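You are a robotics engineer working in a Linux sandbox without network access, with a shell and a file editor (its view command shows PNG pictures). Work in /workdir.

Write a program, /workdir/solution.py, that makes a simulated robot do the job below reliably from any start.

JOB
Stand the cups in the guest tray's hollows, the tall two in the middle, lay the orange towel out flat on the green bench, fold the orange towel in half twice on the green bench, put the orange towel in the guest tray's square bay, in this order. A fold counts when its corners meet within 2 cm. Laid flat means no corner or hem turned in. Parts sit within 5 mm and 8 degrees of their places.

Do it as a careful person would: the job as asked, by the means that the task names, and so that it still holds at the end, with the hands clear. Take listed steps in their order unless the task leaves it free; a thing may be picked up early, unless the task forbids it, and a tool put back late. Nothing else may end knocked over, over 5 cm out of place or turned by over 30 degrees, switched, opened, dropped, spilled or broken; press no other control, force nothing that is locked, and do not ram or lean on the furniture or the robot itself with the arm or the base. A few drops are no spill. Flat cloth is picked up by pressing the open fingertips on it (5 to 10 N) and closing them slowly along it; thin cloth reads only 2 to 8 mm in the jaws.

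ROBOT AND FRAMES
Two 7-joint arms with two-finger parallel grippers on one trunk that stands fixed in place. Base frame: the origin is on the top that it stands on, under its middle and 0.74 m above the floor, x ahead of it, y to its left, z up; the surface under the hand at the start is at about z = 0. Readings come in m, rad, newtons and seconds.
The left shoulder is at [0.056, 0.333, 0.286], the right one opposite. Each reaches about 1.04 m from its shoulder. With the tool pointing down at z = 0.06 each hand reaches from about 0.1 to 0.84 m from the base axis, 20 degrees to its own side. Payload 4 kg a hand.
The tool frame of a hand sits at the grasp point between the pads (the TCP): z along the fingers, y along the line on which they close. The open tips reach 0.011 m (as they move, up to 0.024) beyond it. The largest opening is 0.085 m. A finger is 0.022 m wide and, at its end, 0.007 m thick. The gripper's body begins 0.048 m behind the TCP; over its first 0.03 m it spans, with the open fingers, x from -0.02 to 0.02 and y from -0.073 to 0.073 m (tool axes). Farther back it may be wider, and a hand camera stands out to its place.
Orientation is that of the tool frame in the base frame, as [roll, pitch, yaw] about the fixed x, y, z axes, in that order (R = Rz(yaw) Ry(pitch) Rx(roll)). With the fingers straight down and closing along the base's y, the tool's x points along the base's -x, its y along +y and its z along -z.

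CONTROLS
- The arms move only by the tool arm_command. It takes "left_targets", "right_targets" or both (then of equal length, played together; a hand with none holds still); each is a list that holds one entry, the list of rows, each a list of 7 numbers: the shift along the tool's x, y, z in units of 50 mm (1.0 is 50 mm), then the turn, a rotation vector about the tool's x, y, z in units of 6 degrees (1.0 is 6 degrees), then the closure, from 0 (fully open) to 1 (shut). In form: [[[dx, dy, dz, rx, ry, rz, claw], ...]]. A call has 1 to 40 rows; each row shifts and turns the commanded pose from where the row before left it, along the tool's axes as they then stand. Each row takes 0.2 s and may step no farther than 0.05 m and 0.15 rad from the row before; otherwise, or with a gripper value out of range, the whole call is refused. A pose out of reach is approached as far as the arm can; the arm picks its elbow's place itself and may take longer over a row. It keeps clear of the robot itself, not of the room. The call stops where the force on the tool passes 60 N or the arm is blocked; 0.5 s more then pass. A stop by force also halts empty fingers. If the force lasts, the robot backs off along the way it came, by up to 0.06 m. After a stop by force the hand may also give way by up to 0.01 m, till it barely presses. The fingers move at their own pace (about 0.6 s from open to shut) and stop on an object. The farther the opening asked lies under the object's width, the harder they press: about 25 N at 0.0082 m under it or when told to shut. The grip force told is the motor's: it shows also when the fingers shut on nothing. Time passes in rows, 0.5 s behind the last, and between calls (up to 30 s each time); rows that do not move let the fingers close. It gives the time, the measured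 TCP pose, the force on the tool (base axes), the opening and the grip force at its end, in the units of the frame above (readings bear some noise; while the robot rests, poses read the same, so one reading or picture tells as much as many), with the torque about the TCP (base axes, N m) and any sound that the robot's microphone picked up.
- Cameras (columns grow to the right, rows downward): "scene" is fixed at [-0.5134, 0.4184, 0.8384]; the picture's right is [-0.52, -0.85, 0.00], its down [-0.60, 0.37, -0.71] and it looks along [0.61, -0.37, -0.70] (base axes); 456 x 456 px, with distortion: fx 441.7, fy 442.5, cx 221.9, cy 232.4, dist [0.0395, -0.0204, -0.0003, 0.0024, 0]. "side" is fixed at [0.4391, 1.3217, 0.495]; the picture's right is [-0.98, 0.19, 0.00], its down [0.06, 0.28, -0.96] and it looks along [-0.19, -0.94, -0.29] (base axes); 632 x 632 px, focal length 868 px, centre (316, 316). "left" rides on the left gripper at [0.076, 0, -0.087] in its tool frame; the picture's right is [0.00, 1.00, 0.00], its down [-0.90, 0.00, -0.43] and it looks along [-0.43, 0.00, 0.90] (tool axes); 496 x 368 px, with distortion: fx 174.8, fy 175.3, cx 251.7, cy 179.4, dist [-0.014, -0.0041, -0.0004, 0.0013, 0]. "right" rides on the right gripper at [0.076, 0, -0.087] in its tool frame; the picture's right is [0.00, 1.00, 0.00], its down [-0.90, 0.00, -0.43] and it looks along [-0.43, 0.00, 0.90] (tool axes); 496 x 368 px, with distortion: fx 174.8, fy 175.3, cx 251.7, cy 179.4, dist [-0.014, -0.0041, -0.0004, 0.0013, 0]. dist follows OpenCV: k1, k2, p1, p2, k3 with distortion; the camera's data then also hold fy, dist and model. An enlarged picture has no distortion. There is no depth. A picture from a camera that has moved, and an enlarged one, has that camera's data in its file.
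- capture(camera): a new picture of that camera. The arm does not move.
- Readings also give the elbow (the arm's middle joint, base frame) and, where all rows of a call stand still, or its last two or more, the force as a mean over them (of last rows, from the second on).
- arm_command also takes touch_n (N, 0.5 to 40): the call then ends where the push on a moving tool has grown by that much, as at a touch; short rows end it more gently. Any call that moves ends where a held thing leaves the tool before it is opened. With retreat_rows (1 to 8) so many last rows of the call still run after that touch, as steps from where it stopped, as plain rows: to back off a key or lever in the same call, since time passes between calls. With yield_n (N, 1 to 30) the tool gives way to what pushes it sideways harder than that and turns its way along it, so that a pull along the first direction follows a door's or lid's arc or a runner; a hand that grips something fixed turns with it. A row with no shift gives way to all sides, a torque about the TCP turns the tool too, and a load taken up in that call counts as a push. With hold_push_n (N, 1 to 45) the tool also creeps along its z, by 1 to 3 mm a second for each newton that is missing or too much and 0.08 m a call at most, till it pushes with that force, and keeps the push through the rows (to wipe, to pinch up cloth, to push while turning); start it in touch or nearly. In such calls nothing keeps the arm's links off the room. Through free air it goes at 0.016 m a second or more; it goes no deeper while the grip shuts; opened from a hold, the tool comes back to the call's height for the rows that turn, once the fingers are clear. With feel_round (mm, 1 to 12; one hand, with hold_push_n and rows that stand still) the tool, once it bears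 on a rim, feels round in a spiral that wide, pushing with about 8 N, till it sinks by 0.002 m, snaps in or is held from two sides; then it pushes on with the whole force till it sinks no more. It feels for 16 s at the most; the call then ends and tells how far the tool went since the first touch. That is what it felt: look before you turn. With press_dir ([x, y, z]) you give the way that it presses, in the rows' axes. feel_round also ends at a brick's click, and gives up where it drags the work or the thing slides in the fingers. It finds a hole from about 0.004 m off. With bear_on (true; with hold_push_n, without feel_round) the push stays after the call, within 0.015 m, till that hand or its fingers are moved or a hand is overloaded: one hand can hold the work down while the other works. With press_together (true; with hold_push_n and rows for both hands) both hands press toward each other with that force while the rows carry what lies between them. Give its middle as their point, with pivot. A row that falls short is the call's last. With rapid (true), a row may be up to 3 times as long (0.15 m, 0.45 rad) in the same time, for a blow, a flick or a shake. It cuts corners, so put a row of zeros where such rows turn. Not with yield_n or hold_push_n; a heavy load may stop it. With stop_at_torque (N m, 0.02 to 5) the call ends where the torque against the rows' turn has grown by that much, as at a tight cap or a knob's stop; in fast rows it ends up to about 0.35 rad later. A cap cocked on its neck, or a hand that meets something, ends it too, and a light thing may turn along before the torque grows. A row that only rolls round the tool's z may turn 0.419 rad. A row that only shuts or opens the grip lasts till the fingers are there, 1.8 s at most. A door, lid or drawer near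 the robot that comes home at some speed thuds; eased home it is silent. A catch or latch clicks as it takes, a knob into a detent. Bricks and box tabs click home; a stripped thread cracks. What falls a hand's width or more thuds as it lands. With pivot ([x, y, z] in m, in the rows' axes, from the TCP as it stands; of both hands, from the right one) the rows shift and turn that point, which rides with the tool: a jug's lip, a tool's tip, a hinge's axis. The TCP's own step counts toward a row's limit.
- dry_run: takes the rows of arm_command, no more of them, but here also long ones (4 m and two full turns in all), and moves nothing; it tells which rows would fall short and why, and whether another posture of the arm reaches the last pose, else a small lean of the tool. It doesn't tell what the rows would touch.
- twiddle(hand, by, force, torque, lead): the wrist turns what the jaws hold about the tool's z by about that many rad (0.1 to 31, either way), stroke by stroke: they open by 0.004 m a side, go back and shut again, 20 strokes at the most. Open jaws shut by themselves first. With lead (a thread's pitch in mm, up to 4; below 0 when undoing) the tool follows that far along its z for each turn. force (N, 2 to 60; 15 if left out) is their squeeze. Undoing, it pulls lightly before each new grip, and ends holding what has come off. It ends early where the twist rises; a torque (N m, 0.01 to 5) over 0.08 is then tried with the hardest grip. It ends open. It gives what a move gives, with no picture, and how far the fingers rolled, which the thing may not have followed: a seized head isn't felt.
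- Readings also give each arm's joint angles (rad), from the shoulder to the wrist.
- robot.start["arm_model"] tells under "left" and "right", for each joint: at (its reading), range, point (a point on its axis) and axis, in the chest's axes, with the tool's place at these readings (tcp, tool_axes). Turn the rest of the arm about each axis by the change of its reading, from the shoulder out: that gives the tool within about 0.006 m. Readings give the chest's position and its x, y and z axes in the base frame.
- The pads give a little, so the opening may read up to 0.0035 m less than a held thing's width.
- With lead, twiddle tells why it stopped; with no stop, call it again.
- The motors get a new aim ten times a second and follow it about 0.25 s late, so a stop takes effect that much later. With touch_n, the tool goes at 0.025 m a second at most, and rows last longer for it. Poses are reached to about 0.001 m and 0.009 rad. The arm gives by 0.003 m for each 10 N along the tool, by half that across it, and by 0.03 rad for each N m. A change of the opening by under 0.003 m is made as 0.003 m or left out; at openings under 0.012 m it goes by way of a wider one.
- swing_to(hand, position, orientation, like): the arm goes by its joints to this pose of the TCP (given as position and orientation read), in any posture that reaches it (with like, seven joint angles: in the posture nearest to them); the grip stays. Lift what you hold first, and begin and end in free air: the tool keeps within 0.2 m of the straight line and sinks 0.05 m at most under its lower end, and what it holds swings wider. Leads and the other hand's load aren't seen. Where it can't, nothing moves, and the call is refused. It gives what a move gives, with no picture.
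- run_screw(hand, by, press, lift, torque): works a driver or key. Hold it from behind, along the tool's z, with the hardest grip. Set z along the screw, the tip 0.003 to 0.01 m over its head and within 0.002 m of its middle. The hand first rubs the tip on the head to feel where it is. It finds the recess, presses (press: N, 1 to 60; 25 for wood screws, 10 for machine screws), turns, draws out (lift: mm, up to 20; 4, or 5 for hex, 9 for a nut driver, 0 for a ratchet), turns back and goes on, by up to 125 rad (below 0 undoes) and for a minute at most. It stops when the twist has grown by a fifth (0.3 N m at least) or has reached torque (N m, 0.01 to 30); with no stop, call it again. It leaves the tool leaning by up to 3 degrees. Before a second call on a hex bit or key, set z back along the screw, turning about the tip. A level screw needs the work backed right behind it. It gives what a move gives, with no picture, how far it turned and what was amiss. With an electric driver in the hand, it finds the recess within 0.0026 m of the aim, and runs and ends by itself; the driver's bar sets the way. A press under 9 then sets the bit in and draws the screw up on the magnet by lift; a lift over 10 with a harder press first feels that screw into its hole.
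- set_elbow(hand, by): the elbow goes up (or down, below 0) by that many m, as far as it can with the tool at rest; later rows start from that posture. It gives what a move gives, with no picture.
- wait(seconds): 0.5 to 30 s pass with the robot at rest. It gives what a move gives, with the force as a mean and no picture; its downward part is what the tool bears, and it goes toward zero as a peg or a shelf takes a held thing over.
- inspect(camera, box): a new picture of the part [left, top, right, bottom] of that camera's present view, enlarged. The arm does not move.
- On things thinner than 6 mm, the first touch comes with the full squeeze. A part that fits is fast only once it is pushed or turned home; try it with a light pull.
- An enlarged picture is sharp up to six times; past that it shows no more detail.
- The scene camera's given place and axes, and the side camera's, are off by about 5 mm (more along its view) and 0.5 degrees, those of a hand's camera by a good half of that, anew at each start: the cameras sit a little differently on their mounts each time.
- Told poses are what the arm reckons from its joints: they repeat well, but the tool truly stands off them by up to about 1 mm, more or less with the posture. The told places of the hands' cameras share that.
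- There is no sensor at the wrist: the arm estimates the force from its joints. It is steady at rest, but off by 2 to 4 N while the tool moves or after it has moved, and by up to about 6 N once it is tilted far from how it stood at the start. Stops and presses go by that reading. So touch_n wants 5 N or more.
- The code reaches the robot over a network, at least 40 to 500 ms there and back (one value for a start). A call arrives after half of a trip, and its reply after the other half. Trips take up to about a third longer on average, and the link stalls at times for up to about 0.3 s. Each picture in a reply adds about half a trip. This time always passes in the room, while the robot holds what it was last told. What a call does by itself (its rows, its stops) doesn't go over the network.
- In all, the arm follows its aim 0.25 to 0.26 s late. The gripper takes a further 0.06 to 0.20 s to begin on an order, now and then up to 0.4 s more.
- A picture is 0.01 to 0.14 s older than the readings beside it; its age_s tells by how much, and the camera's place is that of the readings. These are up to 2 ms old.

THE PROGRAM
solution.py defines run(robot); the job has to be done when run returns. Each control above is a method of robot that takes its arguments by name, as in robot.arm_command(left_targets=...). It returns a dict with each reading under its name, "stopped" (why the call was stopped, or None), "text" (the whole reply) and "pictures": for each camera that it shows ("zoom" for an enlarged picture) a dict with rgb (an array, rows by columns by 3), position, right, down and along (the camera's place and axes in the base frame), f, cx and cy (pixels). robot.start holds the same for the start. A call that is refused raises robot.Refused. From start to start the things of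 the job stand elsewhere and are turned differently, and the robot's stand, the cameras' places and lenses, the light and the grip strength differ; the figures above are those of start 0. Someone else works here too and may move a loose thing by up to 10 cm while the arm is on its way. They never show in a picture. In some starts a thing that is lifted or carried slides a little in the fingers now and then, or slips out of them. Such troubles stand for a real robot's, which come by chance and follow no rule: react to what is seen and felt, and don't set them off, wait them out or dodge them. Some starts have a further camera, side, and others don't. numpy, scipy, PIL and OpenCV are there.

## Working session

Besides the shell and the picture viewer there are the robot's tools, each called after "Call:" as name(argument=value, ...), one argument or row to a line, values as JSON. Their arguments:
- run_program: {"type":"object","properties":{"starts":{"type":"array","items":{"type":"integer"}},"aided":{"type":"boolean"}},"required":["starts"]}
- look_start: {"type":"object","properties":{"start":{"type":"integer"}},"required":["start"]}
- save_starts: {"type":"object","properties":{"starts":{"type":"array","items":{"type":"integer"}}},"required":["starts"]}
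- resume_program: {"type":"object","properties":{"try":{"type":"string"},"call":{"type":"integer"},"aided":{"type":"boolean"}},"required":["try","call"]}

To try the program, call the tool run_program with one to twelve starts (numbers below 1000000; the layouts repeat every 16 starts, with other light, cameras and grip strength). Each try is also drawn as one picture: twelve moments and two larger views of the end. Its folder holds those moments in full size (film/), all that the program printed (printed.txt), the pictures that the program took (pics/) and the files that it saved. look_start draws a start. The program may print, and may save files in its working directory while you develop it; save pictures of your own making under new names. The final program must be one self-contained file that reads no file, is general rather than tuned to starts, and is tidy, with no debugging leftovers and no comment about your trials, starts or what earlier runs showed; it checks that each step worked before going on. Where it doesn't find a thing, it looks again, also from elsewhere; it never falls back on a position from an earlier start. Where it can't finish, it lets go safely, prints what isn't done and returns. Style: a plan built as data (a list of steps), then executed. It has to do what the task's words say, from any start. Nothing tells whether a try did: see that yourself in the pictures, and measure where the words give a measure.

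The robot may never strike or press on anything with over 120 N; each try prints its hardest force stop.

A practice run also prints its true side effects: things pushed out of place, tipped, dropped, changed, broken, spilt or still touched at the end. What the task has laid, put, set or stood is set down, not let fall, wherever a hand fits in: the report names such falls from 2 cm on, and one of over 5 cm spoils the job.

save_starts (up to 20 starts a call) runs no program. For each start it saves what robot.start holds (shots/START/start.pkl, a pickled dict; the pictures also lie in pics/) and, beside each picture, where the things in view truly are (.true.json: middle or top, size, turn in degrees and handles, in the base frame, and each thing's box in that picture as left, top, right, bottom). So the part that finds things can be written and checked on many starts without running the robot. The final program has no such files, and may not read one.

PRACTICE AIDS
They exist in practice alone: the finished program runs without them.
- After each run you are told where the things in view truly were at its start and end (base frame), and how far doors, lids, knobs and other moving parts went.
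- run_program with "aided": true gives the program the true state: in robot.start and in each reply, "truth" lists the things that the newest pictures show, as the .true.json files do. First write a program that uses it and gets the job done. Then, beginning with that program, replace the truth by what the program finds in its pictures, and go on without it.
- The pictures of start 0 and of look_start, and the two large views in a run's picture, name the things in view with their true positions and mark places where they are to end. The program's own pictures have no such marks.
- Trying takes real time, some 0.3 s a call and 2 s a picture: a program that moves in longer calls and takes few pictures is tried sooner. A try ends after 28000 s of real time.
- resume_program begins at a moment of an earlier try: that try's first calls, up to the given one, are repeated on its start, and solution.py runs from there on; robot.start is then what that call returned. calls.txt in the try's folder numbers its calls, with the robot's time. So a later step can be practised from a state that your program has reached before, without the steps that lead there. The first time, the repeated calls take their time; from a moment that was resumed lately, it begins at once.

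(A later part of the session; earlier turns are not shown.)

Call:
run_program(
  starts=[272,275,276,277,278,279,280,281,282,283,285,287],
  aided=true,
)

```text
start 272: the program ran to its end; ended at 236 s after 83 calls; force stops 0; side effects: none; picture: runs/073_start272/film.png
truly, at the start (base frame, m): low tasting cup middle [0.213, 0.237, 0.014], turned -147.0 degrees; tall aroma cup middle [0.025, 0.18, 0.025], turned -79.0 degrees; tall aroma cup middle [0.1, 0.132, 0.025], turned 3.0 degrees; low tasting cup middle [0.183, 0.085, 0.014], turned -44.0 degrees; orange towel middle [0.408, -0.195, 0.019], its own corners [[0.423, -0.109, 0.002], [0.378, -0.175, 0.001], [0.329, -0.248, 0.001], [0.531, -0.184, 0.01]], 24% lying open; green bench top [0.345, -0.195, 0.0], turned -90.0 degrees; guest tray's square bay top [0.452, 0.23, 0.006], turned -90.0 degrees; guest tray middle [0.42, 0.23, 0.009], turned -90.0 degrees; red tape gun middle [0.253, 0.552, 0.029], turned 5.0 degrees
truly, at the end (base frame, m): low tasting cup middle [0.213, 0.237, 0.014], turned -147.0 degrees; tall aroma cup middle [0.025, 0.18, 0.025], turned -79.0 degrees; tall aroma cup middle [0.1, 0.132, 0.025], turned 3.0 degrees; low tasting cup middle [0.183, 0.085, 0.014], turned -44.0 degrees; orange towel middle [0.445, 0.226, 0.011], its own corners [[0.511, 0.175, 0.013], [0.502, 0.149, 0.007], [0.505, 0.148, 0.009], [0.499, 0.156, 0.012]], 27% lying open; green bench top [0.345, -0.195, 0.0], turned -90.0 degrees; guest tray's square bay top [0.452, 0.23, 0.006], turned -90.0 degrees; folded teal t-shirt middle [0.33, -0.61, 0.031], turned -89.0 degrees; folded teal t-shirt middle [0.34, -0.606, 0.01], turned -91.0 degrees; guest tray middle [0.42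, 0.23, 0.009], turned -90.0 degrees; teal t-shirt middle [0.629, -0.624, 0.032], its own corners (two of the hem, then the upper outer ends) [[0.611, -0.685, 0.007], [0.606, -0.625, 0.006], [0.609, -0.542, 0.006], [0.662, -0.693, 0.006]], the middle of its top edge [0.649, -0.57, 0.011], 22% lying open; bamboo basket middle [0.62, -0.63, 0.03], turned -90.0 degrees
truly, parts that move: brown carton right top flap turns from 90 (shut) to 0 (open) degrees: -0 at the start, -0 to -0 on the way, -0 at the end; brown carton back top flap turns from 90 (shut) to 0 (open) degrees: 0 at the start, 0 to 0 on the way, 0 at the end; brown carton right wall turns from 90 (shut) to 0 (open) degrees: 2 at the start, 2 to 2 on the way, 2 at the end; brown carton back wall turns from 90 (shut) to 0 (open) degrees: 178 at the start, 178 to 178 on the way, 178 at the end; brown carton right bottom flap turns from 90 (shut) to 0 (open) degrees: -0 at the start, -0 to -0 on the way, -0 at the end
done

start 275: the program ran to its end; ended at 175 s after 62 calls; force stops 0; side effects: none; picture: runs/073_start275/film.png
truly, at the start (base frame, m): low tasting cup middle [0.157, 0.306, 0.014], turned 104.0 degrees; tall aroma cup middle [0.23, 0.166, 0.025], turned 24.0 degrees; tall aroma cup middle [0.235, 0.059, 0.025], turned -28.0 degrees; low tasting cup middle [0.072, 0.091, 0.014], turned -93.0 degrees; orange towel middle [0.428, -0.257, 0.017], its own corners [[0.43, -0.169, 0.003], [0.402, -0.239, 0.001], [0.343, -0.33, 0.004], [0.536, -0.221, 0.013]], 25% lying open; green bench top [0.345, -0.195, 0.0], turned -90.0 degrees; guest tray's square bay top [0.452, 0.23, 0.006], turned -90.0 degrees; guest tray middle [0.42, 0.23, 0.009], turned -90.0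 degrees; red tape gun middle [0.253, 0.552, 0.029], turned 5.0 degrees; leaflet middle [0.603, 0.775, 0.133], turned -90.0 degrees
truly, at the end (base frame, m): low tasting cup middle [0.157, 0.306, 0.014], turned 104.0 degrees; tall aroma cup middle [0.23, 0.166, 0.025], turned 24.0 degrees; tall aroma cup middle [0.235, 0.06, 0.025], turned -23.0 degrees; low tasting cup middle [0.072, 0.091, 0.014], turned -93.0 degrees; orange towel middle [0.423, -0.083, 0.004], its own corners [[0.473, 0.055, 0.004], [0.488, -0.213, 0.001], [0.488, -0.216, 0.006], [0.482, 0.043, 0.026]], 49% lying open; green bench top [0.345, -0.195, 0.0], turned -90.0 degrees; guest tray's square bay top [0.452, 0.23, 0.006], turned -90.0 degrees; folded teal t-shirt middle [0.33, -0.61, 0.031], turned -89.0 degrees; folded teal t-shirt middle [0.34, -0.606, 0.01], turned -91.0 degrees; teal t-shirt middle [0.629, -0.624, 0.032], its own corners (two of the hem, then the upper outer ends) [[0.611, -0.685, 0.007], [0.606, -0.625, 0.006], [0.609, -0.542, 0.006], [0.662, -0.693, 0.006]], the middle of its top edge [0.649, -0.57, 0.011], 22% lying open; bamboo basket middle [0.62, -0.63, 0.03], turned -90.0 degrees
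truly, parts that move: brown carton back top flap turns from 90 (shut) to 0 (open) degrees: 0 at the start, 0 to 0 on the way, 0 at the end; brown carton back wall turns from 90 (shut) to 0 (open) degrees: 178 at the start, 178 to 178 on the way, 178 at the end; brown carton back bottom flap turns from 90 (shut) to 0 (open) degrees: 0 at the start, 0 to 0 on the way, 0 at the end
not done: fold the towel in half again; put the towel in the tray's bay

start 276: the program ran to its end; ended at 213 s after 76 calls; force stops 0; side effects: none; picture: runs/073_start276/film.png
truly, at the start (base frame, m): low tasting cup middle [0.155, 0.342, 0.014], turned 88.0 degrees; tall aroma cup middle [0.181, 0.006, 0.025], turned 109.0 degrees; tall aroma cup middle [0.198, 0.269, 0.025], turned -162.0 degrees; low tasting cup middle [0.084, 0.056, 0.014], turned 172.0 degrees; orange towel middle [0.407, -0.25, 0.018], its own corners [[0.402, -0.143, 0.001], [0.374, -0.229, 0.001], [0.336, -0.345, 0.019], [0.503, -0.209, 0.019]], 24% lying open; green bench top [0.345, -0.195, 0.0], turned -90.0 degrees; guest tray's square bay top [0.452, 0.23, 0.006], turned -90.0 degrees; guest tray middle [0.42, 0.23, 0.009], turned -90.0 degrees; red tape gun middle [0.254, 0.552, 0.029], turned 5.0 degrees
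truly, at the end (base frame, m): low tasting cup middle [0.155, 0.342, 0.014], turned 88.0 degrees; tall aroma cup middle [0.181, 0.006, 0.025], turned 109.0 degrees; tall aroma cup middle [0.198, 0.269, 0.025], turned -162.0 degrees; low tasting cup middle [0.084, 0.056, 0.014], turned 172.0 degrees; orange towel middle [0.452, 0.228, 0.01], its own corners [[0.517, 0.164, 0.018], [0.519, 0.17, 0.007], [0.524, 0.17, 0.008], [0.517, 0.161, 0.009]], 25% lying open; green bench top [0.345, -0.195, 0.0], turned -90.0 degrees; guest tray's square bay top [0.452, 0.23, 0.006], turned -90.0 degrees; folded teal t-shirt middle [0.33, -0.61, 0.031], turned -89.0 degrees; folded teal t-shirt middle [0.34, -0.606, 0.01], turned -91.0 degrees; guest tray middle [0.42, 0.23, 0.009], turned -90.0 degrees; teal t-shirt middle [0.629, -0.624, 0.032], its own corners (two of the hem, then the upper outer ends) [[0.611, -0.685, 0.007], [0.605, -0.625, 0.006], [0.609, -0.542, 0.006], [0.662, -0.693, 0.006]], the middle of its top edge [0.649, -0.57, 0.011], 22% lying open; bamboo basket middle [0.62, -0.63, 0.03], turned -90.0 degrees
truly, parts that move: brown carton right top flap turns from 90 (shut) to 0 (open) degrees: -0 at the start, -0 to -0 on the way, -0 at the end; brown carton back top flap turns from 90 (shut) to 0 (open) degrees: 0 at the start, 0 to 0 on the way, 0 at the end; brown carton right wall turns from 90 (shut) to 0 (open) degrees: 2 at the start, 2 to 2 on the way, 2 at the end; brown carton back wall turns from 90 (shut) to 0 (open) degrees: 178 at the start, 178 to 178 on the way, 178 at the end; brown carton right bottom flap turns from 90 (shut) to 0 (open) degrees: -0 at the start, -0 to -0 on the way, -0 at the end; brown carton back bottom flap turns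 from 90 (shut) to 0 (open) degrees: 0 at the start, 0 to 0 on the way, 0 at the end
done

start 277: the program ran to its end; ended at 231 s after 80 calls; force stops 0; side effects: none; picture: runs/073_start277/film.png
truly, at the start (base frame, m): low tasting cup middle [0.167, 0.231, 0.014], turned -67.0 degrees; tall aroma cup middle [0.241, 0.295, 0.025], turned -156.0 degrees; tall aroma cup middle [0.087, 0.063, 0.025], turned 104.0 degrees; low tasting cup middle [0.18, 0.015, 0.014], turned -177.0 degrees; orange towel middle [0.436, -0.2, 0.017], its own corners [[0.408, -0.12, 0.002], [0.406, -0.193, 0.001], [0.377, -0.263, 0.002], [0.547, -0.145, 0.017]], 24% lying open; green bench top [0.345, -0.195, 0.0], turned -90.0 degrees; guest tray's square bay top [0.452, 0.23, 0.006], turned -90.0 degrees; guest tray middle [0.42, 0.23, 0.009], turned -90.0 degrees
truly, at the end (base frame, m): low tasting cup middle [0.167, 0.231, 0.014], turned -67.0 degrees; tall aroma cup middle [0.241, 0.295, 0.025], turned -156.0 degrees; tall aroma cup middle [0.087, 0.063, 0.025], turned 104.0 degrees; low tasting cup middle [0.18, 0.015, 0.014], turned -177.0 degrees; orange towel middle [0.439, -0.08, 0.002], its own corners [[0.575, 0.059, 0.002], [0.305, 0.056, 0.001], [0.311, -0.215, 0.001], [0.575, -0.216, 0.004]], 98% lying open; green bench top [0.345, -0.195, 0.0], turned -90.0 degrees; guest tray's square bay top [0.452, 0.23, 0.006], turned -90.0 degrees; folded teal t-shirt middle [0.33, -0.61, 0.031], turned -89.0 degrees; folded teal t-shirt middle [0.34, -0.606, 0.01], turned -91.0 degrees; teal t-shirt middle [0.629, -0.624, 0.032], its own corners (two of the hem, then the upper outer ends) [[0.611, -0.685, 0.007], [0.606, -0.625, 0.006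], [0.609, -0.542, 0.006], [0.662, -0.693, 0.006]], the middle of its top edge [0.649, -0.57, 0.011], 22% lying open; bamboo basket middle [0.62, -0.63, 0.03], turned -90.0 degrees
not done: lay the towel flat; fold the towel in half; fold the towel in half again; put the towel in the tray's bay

start 278: the program ran to its end; ended at 216 s after 76 calls; force stops 0; side effects: none; picture: runs/073_start278/film.png
truly, at the start (base frame, m): low tasting cup middle [0.107, -0.014, 0.014], turned 161.0 degrees; tall aroma cup middle [0.185, 0.227, 0.025], turned 178.0 degrees; tall aroma cup middle [0.198, 0.13, 0.025], turned 159.0 degrees; low tasting cup middle [0.073, 0.232, 0.014], turned -43.0 degrees; orange towel middle [0.369, -0.172, 0.018], its own corners [[0.338, -0.09, 0.007], [0.342, -0.167, 0.001], [0.315, -0.268, 0.002], [0.453, -0.103, 0.011]], 24% lying open; green bench top [0.295, -0.195, 0.0], turned -90.0 degrees; guest tray's square bay top [0.402, 0.23, 0.006], turned -90.0 degrees; guest tray middle [0.37, 0.23, 0.009], turned -90.0 degrees; red tape gun middle [0.203, 0.552, 0.029], turned 5.0 degrees
truly, at the end (base frame, m): low tasting cup middle [0.107, -0.014, 0.014], turned 161.0 degrees; tall aroma cup middle [0.185, 0.227, 0.025], turned 178.0 degrees; tall aroma cup middle [0.198, 0.13, 0.025], turned 159.0 degrees; low tasting cup middle [0.073, 0.232, 0.014], turned -43.0 degrees; orange towel middle [0.402, 0.232, 0.01], its own corners [[0.469, 0.17, 0.016], [0.466, 0.173, 0.007], [0.469, 0.169, 0.008], [0.468, 0.168, 0.011]], 26% lying open; green bench top [0.295, -0.195, 0.0], turned -90.0 degrees; guest tray's square bay top [0.402, 0.23, 0.006], turned -90.0 degrees; folded teal t-shirt middle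 [0.28, -0.61, 0.031], turned -89.0 degrees; folded teal t-shirt middle [0.29, -0.606, 0.01], turned -91.0 degrees; teal t-shirt middle [0.579, -0.624, 0.032], its own corners (two of the hem, then the upper outer ends) [[0.561, -0.685, 0.007], [0.556, -0.625, 0.006], [0.559, -0.542, 0.006], [0.612, -0.693, 0.006]], the middle of its top edge [0.599, -0.57, 0.011], 22% lying open; bamboo basket middle [0.57, -0.63, 0.03], turned -90.0 degrees; guest tray middle [0.37, 0.23, 0.009], turned -90.0 degrees
truly, parts that move: brown carton right top flap turns from 90 (shut) to 0 (open) degrees: -0 at the start, -0 to -0 on the way, -0 at the end; brown carton back top flap turns from 90 (shut) to 0 (open) degrees: 0 at the start, 0 to 0 on the way, 0 at the end; brown carton right wall turns from 90 (shut) to 0 (open) degrees: 2 at the start, 2 to 2 on the way, 2 at the end; brown carton back wall turns from 90 (shut) to 0 (open) degrees: 178 at the start, 178 to 178 on the way, 178 at the end
done

start 279: the program ran to its end; ended at 283 s after 84 calls; force stops 0; side effects: none; picture: runs/073_start279/film.png
truly, at the start (base frame, m): low tasting cup middle [0.118, 0.148, 0.014], turned 64.0 degrees; tall aroma cup middle [0.139, 0.065, 0.025], turned -74.0 degrees; tall aroma cup middle [0.193, 0.358, 0.025], turned 88.0 degrees; low tasting cup middle [0.233, 0.195, 0.014], turned 130.0 degrees; orange towel middle [0.408, -0.29, 0.015], its own corners [[0.433, -0.204, 0.003], [0.386, -0.269, 0.001], [0.307, -0.343, 0.002], [0.514, -0.266, 0.001]], 25% lying open; green bench top [0.345, -0.195, 0.0], turned -90.0 degrees; guest tray's square bay top [0.452, 0.23, 0.006], turned -90.0 degrees; guest tray middle [0.42, 0.23, 0.009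], turned -90.0 degrees; red tape gun middle [0.254, 0.552, 0.029], turned 5.0 degrees
truly, at the end (base frame, m): low tasting cup middle [0.118, 0.148, 0.014], turned 64.0 degrees; tall aroma cup middle [0.139, 0.065, 0.025], turned -74.0 degrees; tall aroma cup middle [0.193, 0.358, 0.025], turned 88.0 degrees; low tasting cup middle [0.233, 0.195, 0.014], turned 130.0 degrees; orange towel middle [0.454, 0.234, 0.011], its own corners [[0.53, 0.172, 0.019], [0.516, 0.19, 0.007], [0.524, 0.188, 0.007], [0.529, 0.163, 0.013]], 28% lying open; green bench top [0.345, -0.195, 0.0], turned -90.0 degrees; guest tray's square bay top [0.452, 0.23, 0.006], turned -90.0 degrees; folded teal t-shirt middle [0.33, -0.61, 0.031], turned -89.0 degrees; folded teal t-shirt middle [0.34, -0.606, 0.01], turned -91.0 degrees; guest tray middle [0.42, 0.23, 0.009], turned -90.0 degrees; teal t-shirt middle [0.629, -0.624, 0.032], its own corners (two of the hem, then the upper outer ends) [[0.611, -0.685, 0.007], [0.605, -0.625, 0.006], [0.609, -0.542, 0.006], [0.662, -0.693, 0.006]], the middle of its top edge [0.649, -0.57, 0.011], 22% lying open; bamboo basket middle [0.62, -0.63, 0.03], turned -90.0 degrees
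truly, parts that move: brown carton right top flap turns from 90 (shut) to 0 (open) degrees: -0 at the start, -0 to -0 on the way, -0 at the end; brown carton back top flap turns from 90 (shut) to 0 (open) degrees: 0 at the start, 0 to 0 on the way, 0 at the end; brown carton right wall turns from 90 (shut) to 0 (open) degrees: 2 at the start, 2 to 2 on the way, 2 at the end; brown carton back wall turns from 90 (shut) to 0 (open) degrees: 178 at the start, 178 to 178 on the way, 178 at the end; brown carton right bottom flap turns from 90 (shut) to 0 (open) degrees: -0 at the start, -0 to -0 on the way, -0 at the end; brown carton back bottom flap turns from 90 (shut) to 0 (open) degrees: 0 at the start, 0 to 0 on the way, 0 at the end
done

start 280: the program ran to its end; ended at 208 s after 72 calls; force stops 0; side effects: none; picture: runs/073_start280/film.png
truly, at the start (base frame, m): low tasting cup middle [0.143, 0.088, 0.014], turned -16.0 degrees; tall aroma cup middle [0.12, 0.219, 0.025], turned -80.0 degrees; tall aroma cup middle [0.179, -0.005, 0.025], turned 155.0 degrees; low tasting cup middle [0.16, 0.307, 0.014], turned 129.0 degrees; orange towel middle [0.356, -0.185, 0.018], its own corners [[0.305, -0.062, 0.001], [0.328, -0.159, 0.001], [0.296, -0.224, 0.001], [0.478, -0.172, 0.006]], 25% lying open; green bench top [0.345, -0.195, 0.0], turned -90.0 degrees; guest tray's square bay top [0.452, 0.23, 0.006], turned -90.0 degrees; guest tray middle [0.42, 0.23, 0.009], turned -90.0 degrees
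truly, at the end (base frame, m): low tasting cup middle [0.143, 0.088, 0.014], turned -16.0 degrees; tall aroma cup middle [0.12, 0.219, 0.025], turned -80.0 degrees; tall aroma cup middle [0.179, -0.005, 0.025], turned 155.0 degrees; low tasting cup middle [0.16, 0.307, 0.014], turned 129.0 degrees; orange towel middle [0.421, -0.083, 0.004], its own corners [[0.477, 0.042, 0.003], [0.482, -0.215, 0.001], [0.489, -0.215, 0.002], [0.48, 0.037, 0.015]], 49% lying open; green bench top [0.345, -0.195, 0.0], turned -90.0 degrees; guest tray's square bay top [0.452, 0.23, 0.006], turned -90.0 degrees; folded teal t-shirt middle [0.33, -0.61, 0.031], turned -89.0 degrees; folded teal t-shirt middle [0.34, -0.606, 0.01], turned -91.0 degrees; teal t-shirt middle [0.629, -0.624, 0.032], its own corners (two of the hem, then the upper outer ends) [[0.611, -0.685, 0.007], [0.606, -0.625, 0.006], [0.609, -0.542, 0.006], [0.662, -0.693, 0.006]], the middle of its top edge [0.649, -0.57, 0.011], 22% lying open; bamboo basket middle [0.62, -0.63, 0.03], turned -90.0 degrees
truly, parts that move: brown carton right top flap turns from 90 (shut) to 0 (open) degrees: -0 at the start, -0 to -0 on the way, -0 at the end; brown carton back top flap turns from 90 (shut) to 0 (open) degrees: 0 at the start, 0 to 0 on the way, 0 at the end; brown carton right wall turns from 90 (shut) to 0 (open) degrees: 2 at the start, 2 to 2 on the way, 2 at the end; brown carton back wall turns from 90 (shut) to 0 (open) degrees: 178 at the start, 178 to 178 on the way, 178 at the end; brown carton right bottom flap turns from 90 (shut) to 0 (open) degrees: -0 at the start, -0 to -0 on the way, -0 at the end; brown carton back bottom flap turns from 90 (shut) to 0 (open) degrees: 0 at the start, 0 to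 0 on the way, 0 at the end
not done: fold the towel in half again; put the towel in the tray's bay

start 281: the program ran to its end; ended at 164 s after 63 calls; force stops 0; side effects: none; picture: runs/073_start281/film.png
truly, at the start (base frame, m): low tasting cup middle [0.191, 0.261, 0.014], turned -74.0 degrees; tall aroma cup middle [0.0, 0.462, 0.025], turned 96.0 degrees; tall aroma cup middle [0.106, 0.231, 0.025], turned -10.0 degrees; low tasting cup middle [0.168, 0.39, 0.014], turned 50.0 degrees; orange towel middle [0.414, -0.021, 0.017], its own corners [[0.418, 0.065, 0.002], [0.388, -0.004, 0.001], [0.332, -0.101, 0.004], [0.522, 0.005, 0.018]], 23% lying open; green bench top [0.295, -0.045, 0.0], turned -90.0 degrees; guest tray's square bay top [0.402, 0.38, 0.006], turned -90.0 degrees; red tape gun middle [0.204, 0.702, 0.029], turned 5.0 degrees; guest tray middle [0.37, 0.38, 0.009], turned -90.0 degrees; leaflet middle [0.554, 0.925, 0.133], turned -90.0 degrees
truly, at the end (base frame, m): low tasting cup middle [0.191, 0.261, 0.014], turned -74.0 degrees; tall aroma cup middle [0.0, 0.462, 0.025], turned 96.0 degrees; tall aroma cup middle [0.106, 0.231, 0.025], turned -10.0 degrees; low tasting cup middle [0.168, 0.39, 0.014], turned 50.0 degrees; orange towel middle [0.401, 0.001, 0.004], its own corners [[0.458, 0.135, 0.002], [0.462, -0.132, 0.001], [0.465, -0.134, 0.004], [0.458, 0.135, 0.012]], 49% lying open; green bench top [0.295, -0.045, 0.0], turned -90.0 degrees; guest tray's square bay top [0.402, 0.38, 0.006], turned -90.0 degrees; folded teal t-shirt middle [0.28, -0.46, 0.031], turned -89.0 degrees; folded teal t-shirt middle [0.29, -0.456, 0.01], turned -91.0 degrees; teal t-shirt middle [0.579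, -0.474, 0.032], its own corners (two of the hem, then the upper outer ends) [[0.561, -0.535, 0.007], [0.555, -0.475, 0.006], [0.559, -0.392, 0.006], [0.612, -0.543, 0.006]], the middle of its top edge [0.599, -0.42, 0.011], 22% lying open; bamboo basket middle [0.57, -0.48, 0.03], turned -90.0 degrees
not done: fold the towel in half again; put the towel in the tray's bay

start 282: the program ran to its end; ended at 222 s after 77 calls; force stops 0; side effects: none; picture: runs/073_start282/film.png
truly, at the start (base frame, m): low tasting cup middle [0.239, 0.305, 0.014], turned 94.0 degrees; tall aroma cup middle [0.233, 0.245, 0.025], turned -179.0 degrees; tall aroma cup middle [0.215, 0.121, 0.025], turned -152.0 degrees; low tasting cup middle [0.048, 0.151, 0.014], turned 37.0 degrees; orange towel middle [0.375, -0.149, 0.015], its own corners [[0.401, -0.065, 0.002], [0.353, -0.127, 0.001], [0.272, -0.215, 0.001], [0.481, -0.138, 0.002]], 24% lying open; green bench top [0.345, -0.195, 0.0], turned -90.0 degrees; guest tray's square bay top [0.452, 0.23, 0.006], turned -90.0 degrees; guest tray middle [0.42, 0.23, 0.009], turned -90.0 degrees; red tape gun middle [0.253, 0.552, 0.029], turned 5.0 degrees
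truly, at the end (base frame, m): low tasting cup middle [0.239, 0.305, 0.014], turned 94.0 degrees; tall aroma cup middle [0.233, 0.245, 0.025], turned -179.0 degrees; tall aroma cup middle [0.215, 0.121, 0.025], turned -152.0 degrees; low tasting cup middle [0.048, 0.151, 0.014], turned 37.0 degrees; orange towel middle [0.454, 0.232, 0.01], its own corners [[0.517, 0.167, 0.016], [0.521, 0.173, 0.007], [0.523, 0.175, 0.008], [0.517, 0.163, 0.012]], 26% lying open; green bench top [0.345, -0.195, 0.0], turned -90.0 degrees; guest tray's square bay top [0.452, 0.23, 0.006], turned -90.0 degrees; folded teal t-shirt middle [0.33, -0.61, 0.031], turned -89.0 degrees; folded teal t-shirt middle [0.34, -0.606, 0.01], turned -91.0 degrees; guest tray middle [0.42, 0.23, 0.009], turned -90.0 degrees; teal t-shirt middle [0.629, -0.624, 0.032], its own corners (two of the hem, then the upper outer ends) [[0.611, -0.685, 0.007], [0.606, -0.625, 0.006], [0.609, -0.542, 0.006], [0.662, -0.693, 0.006]], the middle of its top edge [0.649, -0.57, 0.011], 22% lying open; bamboo basket middle [0.62, -0.63, 0.03], turned -90.0 degrees
truly, parts that move: brown carton right top flap turns from 90 (shut) to 0 (open) degrees: -0 at the start, -0 to -0 on the way, -0 at the end; brown carton back top flap turns from 90 (shut) to 0 (open) degrees: 0 at the start, 0 to 0 on the way, 0 at the end; brown carton right wall turns from 90 (shut) to 0 (open) degrees: 2 at the start, 2 to 2 on the way, 2 at the end; brown carton back wall turns from 90 (shut) to 0 (open) degrees: 178 at the start, 178 to 178 on the way, 178 at the end; brown carton right bottom flap turns from 90 (shut) to 0 (open) degrees: -0 at the start, -0 to -0 on the way, -0 at the end; brown carton back bottom flap turns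 from 90 (shut) to 0 (open) degrees: 0 at the start, 0 to 0 on the way, 0 at the end
done

start 283: the program ran to its end; ended at 167 s after 62 calls; force stops 0; side effects: none; picture: runs/073_start283/film.png
truly, at the start (base frame, m): low tasting cup middle [0.223, 0.268, 0.014], turned 44.0 degrees; tall aroma cup middle [0.183, 0.14, 0.025], turned 34.0 degrees; tall aroma cup middle [0.124, 0.246, 0.025], turned -144.0 degrees; low tasting cup middle [0.176, 0.352, 0.014], turned 161.0 degrees; orange towel middle [0.395, -0.206, 0.016], its own corners [[0.389, -0.121, 0.002], [0.363, -0.194, 0.001], [0.321, -0.302, 0.004], [0.495, -0.159, 0.002]], 25% lying open; green bench top [0.345, -0.145, 0.0], turned -90.0 degrees; guest tray's square bay top [0.452, 0.28, 0.006], turned -90.0 degrees; red tape gun middle [0.253, 0.602, 0.029], turned 5.0 degrees; guest tray middle [0.42, 0.28, 0.009], turned -90.0 degrees; leaflet middle [0.603, 0.825, 0.133], turned -90.0 degrees; brown carton right top flap middle [0.332, 0.82, 0.004], turned to -0.0 degrees (shut 90.0, open 0.0)
truly, at the end (base frame, m): low tasting cup middle [0.223, 0.268, 0.014], turned 44.0 degrees; tall aroma cup middle [0.183, 0.14, 0.025], turned 34.0 degrees; tall aroma cup middle [0.124, 0.246, 0.025], turned -144.0 degrees; low tasting cup middle [0.176, 0.352, 0.014], turned 161.0 degrees; orange towel middle [0.421, -0.032, 0.004], its own corners [[0.478, 0.103, 0.002], [0.482, -0.165, 0.003], [0.484, -0.167, 0.007], [0.481, 0.098, 0.015]], 50% lying open; green bench top [0.345, -0.145, 0.0], turned -90.0 degrees; guest tray's square bay top [0.452, 0.28, 0.006], turned -90.0 degrees; folded teal t-shirt middle [0.33, -0.56, 0.031], turned -89.0 degrees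; folded teal t-shirt middle [0.34, -0.556, 0.01], turned -91.0 degrees; teal t-shirt middle [0.629, -0.574, 0.032], its own corners (two of the hem, then the upper outer ends) [[0.611, -0.635, 0.007], [0.606, -0.575, 0.006], [0.609, -0.492, 0.006], [0.662, -0.643, 0.006]], the middle of its top edge [0.649, -0.52, 0.011], 22% lying open; bamboo basket middle [0.62, -0.58, 0.03], turned -90.0 degrees
truly, parts that move: brown carton right top flap turns from 90 (shut) to 0 (open) degrees: -0 at the start, -0 to -0 on the way, -0 at the end; brown carton back top flap turns from 90 (shut) to 0 (open) degrees: 0 at the start, 0 to 0 on the way, 0 at the end
not done: fold the towel in half again; put the towel in the tray's bay

start 285: the program ran to its end; ended at 177 s after 65 calls; force stops 0; side effects: none; picture: runs/073_start285/film.png
truly, at the start (base frame, m): low tasting cup middle [0.239, 0.276, 0.014], turned 13.0 degrees; tall aroma cup middle [0.108, 0.136, 0.025], turned 127.0 degrees; tall aroma cup middle [0.174, 0.031, 0.025], turned 34.0 degrees; low tasting cup middle [0.16, 0.225, 0.014], turned 24.0 degrees; orange towel middle [0.418, -0.179, 0.018], its own corners [[0.454, -0.099, 0.002], [0.402, -0.154, 0.001], [0.318, -0.194, 0.003], [0.532, -0.206, 0.01]], 22% lying open; green bench top [0.345, -0.195, 0.0], turned -90.0 degrees; guest tray's square bay top [0.452, 0.23, 0.006], turned -90.0 degrees; guest tray middle [0.42, 0.23, 0.009], turned -90.0 degrees; red tape gun middle [0.253, 0.552, 0.029], turned 5.0 degrees
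truly, at the end (base frame, m): low tasting cup middle [0.239, 0.276, 0.014], turned 13.0 degrees; tall aroma cup middle [0.108, 0.136, 0.025], turned 127.0 degrees; tall aroma cup middle [0.174, 0.031, 0.025], turned 34.0 degrees; low tasting cup middle [0.16, 0.225, 0.014], turned 24.0 degrees; orange towel middle [0.422, -0.08, 0.004], its own corners [[0.476, 0.056, 0.001], [0.483, -0.213, 0.001], [0.488, -0.214, 0.002], [0.484, 0.047, 0.021]], 49% lying open; green bench top [0.345, -0.195, 0.0], turned -90.0 degrees; guest tray's square bay top [0.452, 0.23, 0.006], turned -90.0 degrees; folded teal t-shirt middle [0.33, -0.61, 0.031], turned -89.0 degrees; folded teal t-shirt middle [0.34, -0.606, 0.01], turned -91.0 degrees; teal t-shirt middle [0.629, -0.624, 0.032], its own corners (two of the hem, then the upper outer ends) [[0.611, -0.685, 0.007], [0.606, -0.625, 0.006], [0.609, -0.542, 0.006], [0.662, -0.693, 0.006]], the middle of its top edge [0.649, -0.57, 0.011], 22% lying open; bamboo basket middle [0.62, -0.63, 0.03], turned -90.0 degrees
truly, parts that move: brown carton right top flap turns from 90 (shut) to 0 (open) degrees: -0 at the start, -0 to -0 on the way, -0 at the end; brown carton back top flap turns from 90 (shut) to 0 (open) degrees: 0 at the start, 0 to 0 on the way, 0 at the end; brown carton right wall turns from 90 (shut) to 0 (open) degrees: 2 at the start, 2 to 2 on the way, 2 at the end; brown carton back wall turns from 90 (shut) to 0 (open) degrees: 178 at the start, 178 to 178 on the way, 178 at the end; brown carton right bottom flap turns from 90 (shut) to 0 (open) degrees: -0 at the start, -0 to -0 on the way, -0 at the end
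not done: fold the towel in half again; put the towel in the tray's bay

start 287: the program ran to its end; ended at 192 s after 70 calls; force stops 0; side effects: none; picture: runs/073_start287/film.png
truly, at the start (base frame, m): low tasting cup middle [0.245, 0.298, 0.014], turned 175.0 degrees; tall aroma cup middle [0.085, 0.063, 0.025], turned -29.0 degrees; tall aroma cup middle [0.151, 0.118, 0.025], turned -134.0 degrees; low tasting cup middle [0.176, 0.314, 0.014], turned 89.0 degrees; orange towel middle [0.384, -0.254, 0.018], its own corners [[0.402, -0.168, 0.003], [0.361, -0.23, 0.001], [0.295, -0.314, 0.004], [0.503, -0.265, 0.013]], 23% lying open; green bench top [0.345, -0.195, 0.0], turned -90.0 degrees; guest tray's square bay top [0.452, 0.23, 0.006], turned -90.0 degrees; guest tray middle [0.42, 0.23, 0.009], turned -90.0 degrees; red tape gun middle [0.253, 0.552, 0.029], turned 5.0 degrees; leaflet middle [0.603, 0.775, 0.133], turned -90.0 degrees
truly, at the end (base frame, m): low tasting cup middle [0.245, 0.298, 0.014], turned 175.0 degrees; tall aroma cup middle [0.085, 0.063, 0.025], turned -29.0 degrees; tall aroma cup middle [0.151, 0.118, 0.025], turned -134.0 degrees; low tasting cup middle [0.176, 0.314, 0.014], turned 89.0 degrees; orange towel middle [0.42, -0.08, 0.004], its own corners [[0.476, 0.052, 0.008], [0.48, -0.216, 0.002], [0.487, -0.212, 0.004], [0.475, 0.052, 0.01]], 49% lying open; green bench top [0.345, -0.195, 0.0], turned -90.0 degrees; guest tray's square bay top [0.452, 0.23, 0.006], turned -90.0 degrees; folded teal t-shirt middle [0.33, -0.61, 0.031], turned -89.0 degrees; folded teal t-shirt middle [0.34, -0.606, 0.01], turned -91.0 degrees; teal t-shirt middle [0.629, -0.624, 0.032], its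 own corners (two of the hem, then the upper outer ends) [[0.611, -0.685, 0.007], [0.606, -0.625, 0.006], [0.609, -0.542, 0.006], [0.662, -0.693, 0.006]], the middle of its top edge [0.649, -0.57, 0.011], 22% lying open; bamboo basket middle [0.62, -0.63, 0.03], turned -90.0 degrees
truly, parts that move: brown carton back top flap turns from 90 (shut) to 0 (open) degrees: 0 at the start, 0 to 0 on the way, 0 at the end; brown carton back wall turns from 90 (shut) to 0 (open) degrees: 178 at the start, 178 to 178 on the way, 178 at the end
not done: fold the towel in half again; put the towel in the tray's bay
```

```bash
cd /workdir; python3 dev/trk.py 073 | cut -c1-120; python3 dev/carry.py 073; for d in runs/073_start*; do echo ${d##*start} $(grep -E "^(AREA|HELD|HANGOUT|DONE lay|RESTART)" $d/log.txt | awk '/^DONE lay/{printf " FLAT"; f=1} /^RESTART/{printf " | ";f=0} !f&&/^AREA/{printf " A%.0f",$2*1000} !f&&/^HELD/{gsub(/0\.00/,"");printf " %s%s",$2,$3} /^HANG/{printf " hang"}'); done; grep -h "^AREA" runs/073_start277/log.txt
```

```text
073_start272
  fold1    [4, -4, 5] [1, -6, 8]
    SIZE [277, 138, 276, 135] [1, 4, 6, 1]
    HELD [0.0032]
  2        [482, -216, 1] [3, -3, 1] [2, -1, 3] [1, 1, 12] top 0.019 gap 12/4
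    SIZE [138, 139, 138, 140] [3, 3, 5, 3]
    HELD [0.0023]
  pinched  [482, -215, 1] [4, -4, 1] [2, -2, 3] [1, 1, 9] top 0.03 gap 10/6
  bay      [502, 149, 7] [3, -1, 2] [-3, 7, 5] [9, 26, 6] top 0.024 gap 28/28
    SIZE [144, 143, 151, 138] [3, 5, 6, 3]
    BAY [-8, -5] [-7, -4] -2
073_start275
  fold1    [0, -2, 4] [0, -5, 7]
    SIZE [136, 276, 137, 277] [2, 1, 4, 6]
    HELD [0.0027]
  fold1    [0, -3, 5] [9, -12, 22]
    SIZE [280, 138, 247, 140] [1, 4, 5, 4]
073_start276
  fold1    [7, 1, 0] [-1, -7, 10]
    SIZE [274, 136, 281, 137] [1, 5, 8, 0]
    HELD [0.0029]
  2        [481, -214, 1] [6, 1, 1] [-3, -6, 2] [-2, -4, 11] top 0.02 gap 14/11
    SIZE [138, 142, 139, 138] [2, 5, 3, 4]
    HELD [0.0036]
  pinched  [481, -214, 1] [6, 0, 1] [-3, -7, 2] [-3, -3, 11] top 0.025 gap 14/11
  bay      [519, 170, 7] [5, 0, 1] [-2, -9, 2] [-2, -6, 11] top 0.023 gap 14/11
    SIZE [139, 141, 145, 142] [3, 2, 4, 3]
    BAY [-2, 1] [0, -2] 1
073_start277
073_start278
  fold1    [4, -5, 3] [-5, -5, 11]
    SIZE [134, 276, 139, 282] [1, 1, 4, 6]
    HELD [0.0028]
  2        [462, -220, 1] [4, -4, 1] [2, -5, 4] [2, -7, 9] top 0.023 gap 12/7
    SIZE [142, 139, 136, 139] [5, 2, 2, 2]
    HELD [0.0039]
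  pinched  [462, -220, 1] [4, -4, 2] [2, -5, 6] [2, -6, 9] top 0.024 gap 11/6
  bay      [466, 173, 7] [3, -4, 1] [2, -5, 4] [3, -3, 9] top 0.023 gap 10/5
    SIZE [141, 142, 142, 138] [1, 4, 1, 1]
    BAY [-2, 2] [1, 2] 2
073_start279
  fold1    [5, -5, 2] [-5, 8, 0]
    SIZE [136, 275, 137, 280] [1, 1, 4, 9]
    HELD [0.0029]
  fold1    [5, -5, 1] [7, -4, 5]
    SIZE [136, 279, 140, 261] [3, 2, 5, 4]
    HELD [0.0036]
  2        [484, -215, 1] [7, -2, 0] [10, -25, 3] [5, -27, 7] top 0.03 gap 28/27
    SIZE [137, 140, 140, 146] [5, 7, 1, 5]
    HELD [0.0039]
  pinched  [484, -215, 1] [8, -2, 1] [10, -26, 3] [4, -27, 10] top 0.038 gap 29/28
  bay      [516, 190, 7] [8, -2, 0] [13, -27, 6] [14, -18, 12] top 0.031 gap 31/30
    SIZE [138, 146, 146, 155] [3, 8, 3, 7]
    BAY [1, 1] [2, 4] 6
073_start280
  fold1    [8, -1, 1] [3, -8, 4]
    SIZE [138, 276, 135, 277] [1, 1, 2, 9]
    HELD [0.0076]
  fold1    [8, 0, 1] [0, -1, 7]
    SIZE [139, 279, 137, 261] [4, 2, 2, 3]
    HELD [0.004]
  fold1    [7, 0, 1] [3, -5, 12]
    SIZE [139, 279, 137, 248] [10, 2, 2, 5]
073_start281
  fold1    [4, -2, 2] [-3, -4, 5]
    SIZE [136, 274, 136, 279] [0, 1, 4, 4]
    HELD [0.0032]
  fold1    [3, -2, 3] [0, 0, 10]
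    SIZE [140, 275, 138, 248] [7, 1, 3, 4]
073_start282
  fold1    [3, 3, 6] [2, 0, 2]
    SIZE [276, 134, 276, 136] [1, 2, 7, 2]
    HELD [0.0032]
  2        [482, -217, 1] [3, 4, 1] [-5, -11, 5] [-8, -12, 7] top 0.022 gap 20/19
    SIZE [141, 142, 138, 138] [3, 8, 1, 3]
    HELD [0.0041]
  pinched  [482, -217, 1] [4, 4, 1] [-5, -11, 1] [-7, -10, 7] top 0.02 gap 19/18
  bay      [521, 173, 7] [2, 2, 1] [-4, -10, 5] [-4, -6, 9] top 0.025 gap 14/13
    SIZE [139, 141, 146, 139] [3, 2, 7, 1]
    BAY [-1, 3] [2, 2] 1
073_start283
  fold1    [3, -2, 5] [1, -3, 2]
    SIZE [137, 277, 137, 277] [1, 1, 1, 5]
    HELD [0.0092]
  fold1    [2, -2, 4] [3, -5, 13]
    SIZE [141, 279, 138, 251] [7, 2, 2, 1]
073_start285
  fold1    [5, -1, 2] [0, -10, 11]
    SIZE [276, 134, 279, 138] [1, 1, 9, 1]
    HELD [0.0027]
  fold1    [5, -1, 1] [8, -9, 20]
    SIZE [278, 135, 251, 142] [1, 2, 3, 6]
073_start287
  fold1    [6, 4, 2] [2, -1, 2]
    SIZE [138, 276, 136, 276] [1, 1, 4, 7]
    HELD [0.0084]
  fold1    [7, 4, 2] [0, 1, 1]
    SIZE [140, 278, 136, 260] [3, 1, 3, 7]
    HELD [0.0091]
  fold1    [7, 4, 2] [-1, 0, 2]
    SIZE [141, 280, 137, 249] [6, 2, 3, 5]
073 272 w2 [0.0032] [0.0023] x 482 low [0, 1] rel [[1, -1], [0, -1], [0, 0]] top 0.019 0.03 F [-0.6,0.6,6.2] z 0.0245 g 10.2 gap 12->28
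073 276 w2 [0.0029] [0.0036] x 481 low [0, 0] rel [[0, -1], [0, -1], [-1, 1]] top 0.02 0.025 F [-2.8,3.0,4.7] z 0.0245 g 43.5 gap 14->14
073 278 w2 [0.0028] [0.0039] x 462 low [0, 0] rel [[0, 0], [0, 0], [0, 1]] top 0.023 0.024 F [-3.2,-0.3,4.7] z 0.0252 g 33.8 gap 12->10
073 279 w2 [0.0036] [0.0039] x 484 low [0, 0] rel [[1, 0], [0, -1], [-1, 0]] top 0.03 0.038 F [-0.7,0.1,4.4] z 0.0248 g 27.0 gap 28->31
073 282 w2 [0.0032] [0.0041] x 482 low [0, 0] rel [[1, 0], [0, 0], [1, 2]] top 0.022 0.02 F [-2.1,1.7,5.7] z 0.0245 g 37.5 gap 20->14
272 A18 [36,0.0] A20 [23,21] A62 [21,23] A74 FLAT
275 A18 [31,24] A59 [24,24] A75 FLAT
276 A18 [32,23] A59 [23,23] A75 FLAT
277 A18 [35,16] A58 [24,24] A75 [24,24] A75 [24,24] A76 [24,24] A76
278 A17 [39,25] A60 [2,25] A75 FLAT
279 A18 [36,21] A54 [23,23] A75 FLAT
280 A19 [32,2] A61 [24,28] A75 FLAT
281 A16 [32,23] A57 [2,23] A75 FLAT
282 A17 [36,2] A56 [2,24] A74 FLAT
283 A18 [32,24] A56 [24,24] A75 FLAT
285 A16 [41,24] A59 [24,27] A75 FLAT
287 A17 [84,21] A60 [21,25] A75 FLAT
AREA 0.0175 [0.0452, 0.1566, 0.1783, 0.1643] [0.0177, 0.0451, -0.0134, 0.0157] 0.24
AREA 0.0582 [0.2702, 0.2127, 0.2564, 0.204] [0.0031, 0.0058, -0.0053, 0.001] 0.76
AREA 0.0751 [0.2712, 0.2643, 0.264, 0.271] [0.003, 0.0033, 0.0231, -0.0036] 1.0
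AREA 0.075 [0.2628, 0.2642, 0.2719, 0.2711] [0.0021, 0.0219, -0.0028, 0.0037] 0.99
AREA 0.0756 [0.2641, 0.2723, 0.2696, 0.2655] [0.0238, 0.005, 0.0036, 0.0024] 0.98
AREA 0.0757 [0.2666, 0.2656, 0.2732, 0.2679] [0.003, 0.0249, 0.0042, 0.0048] 0.98
```

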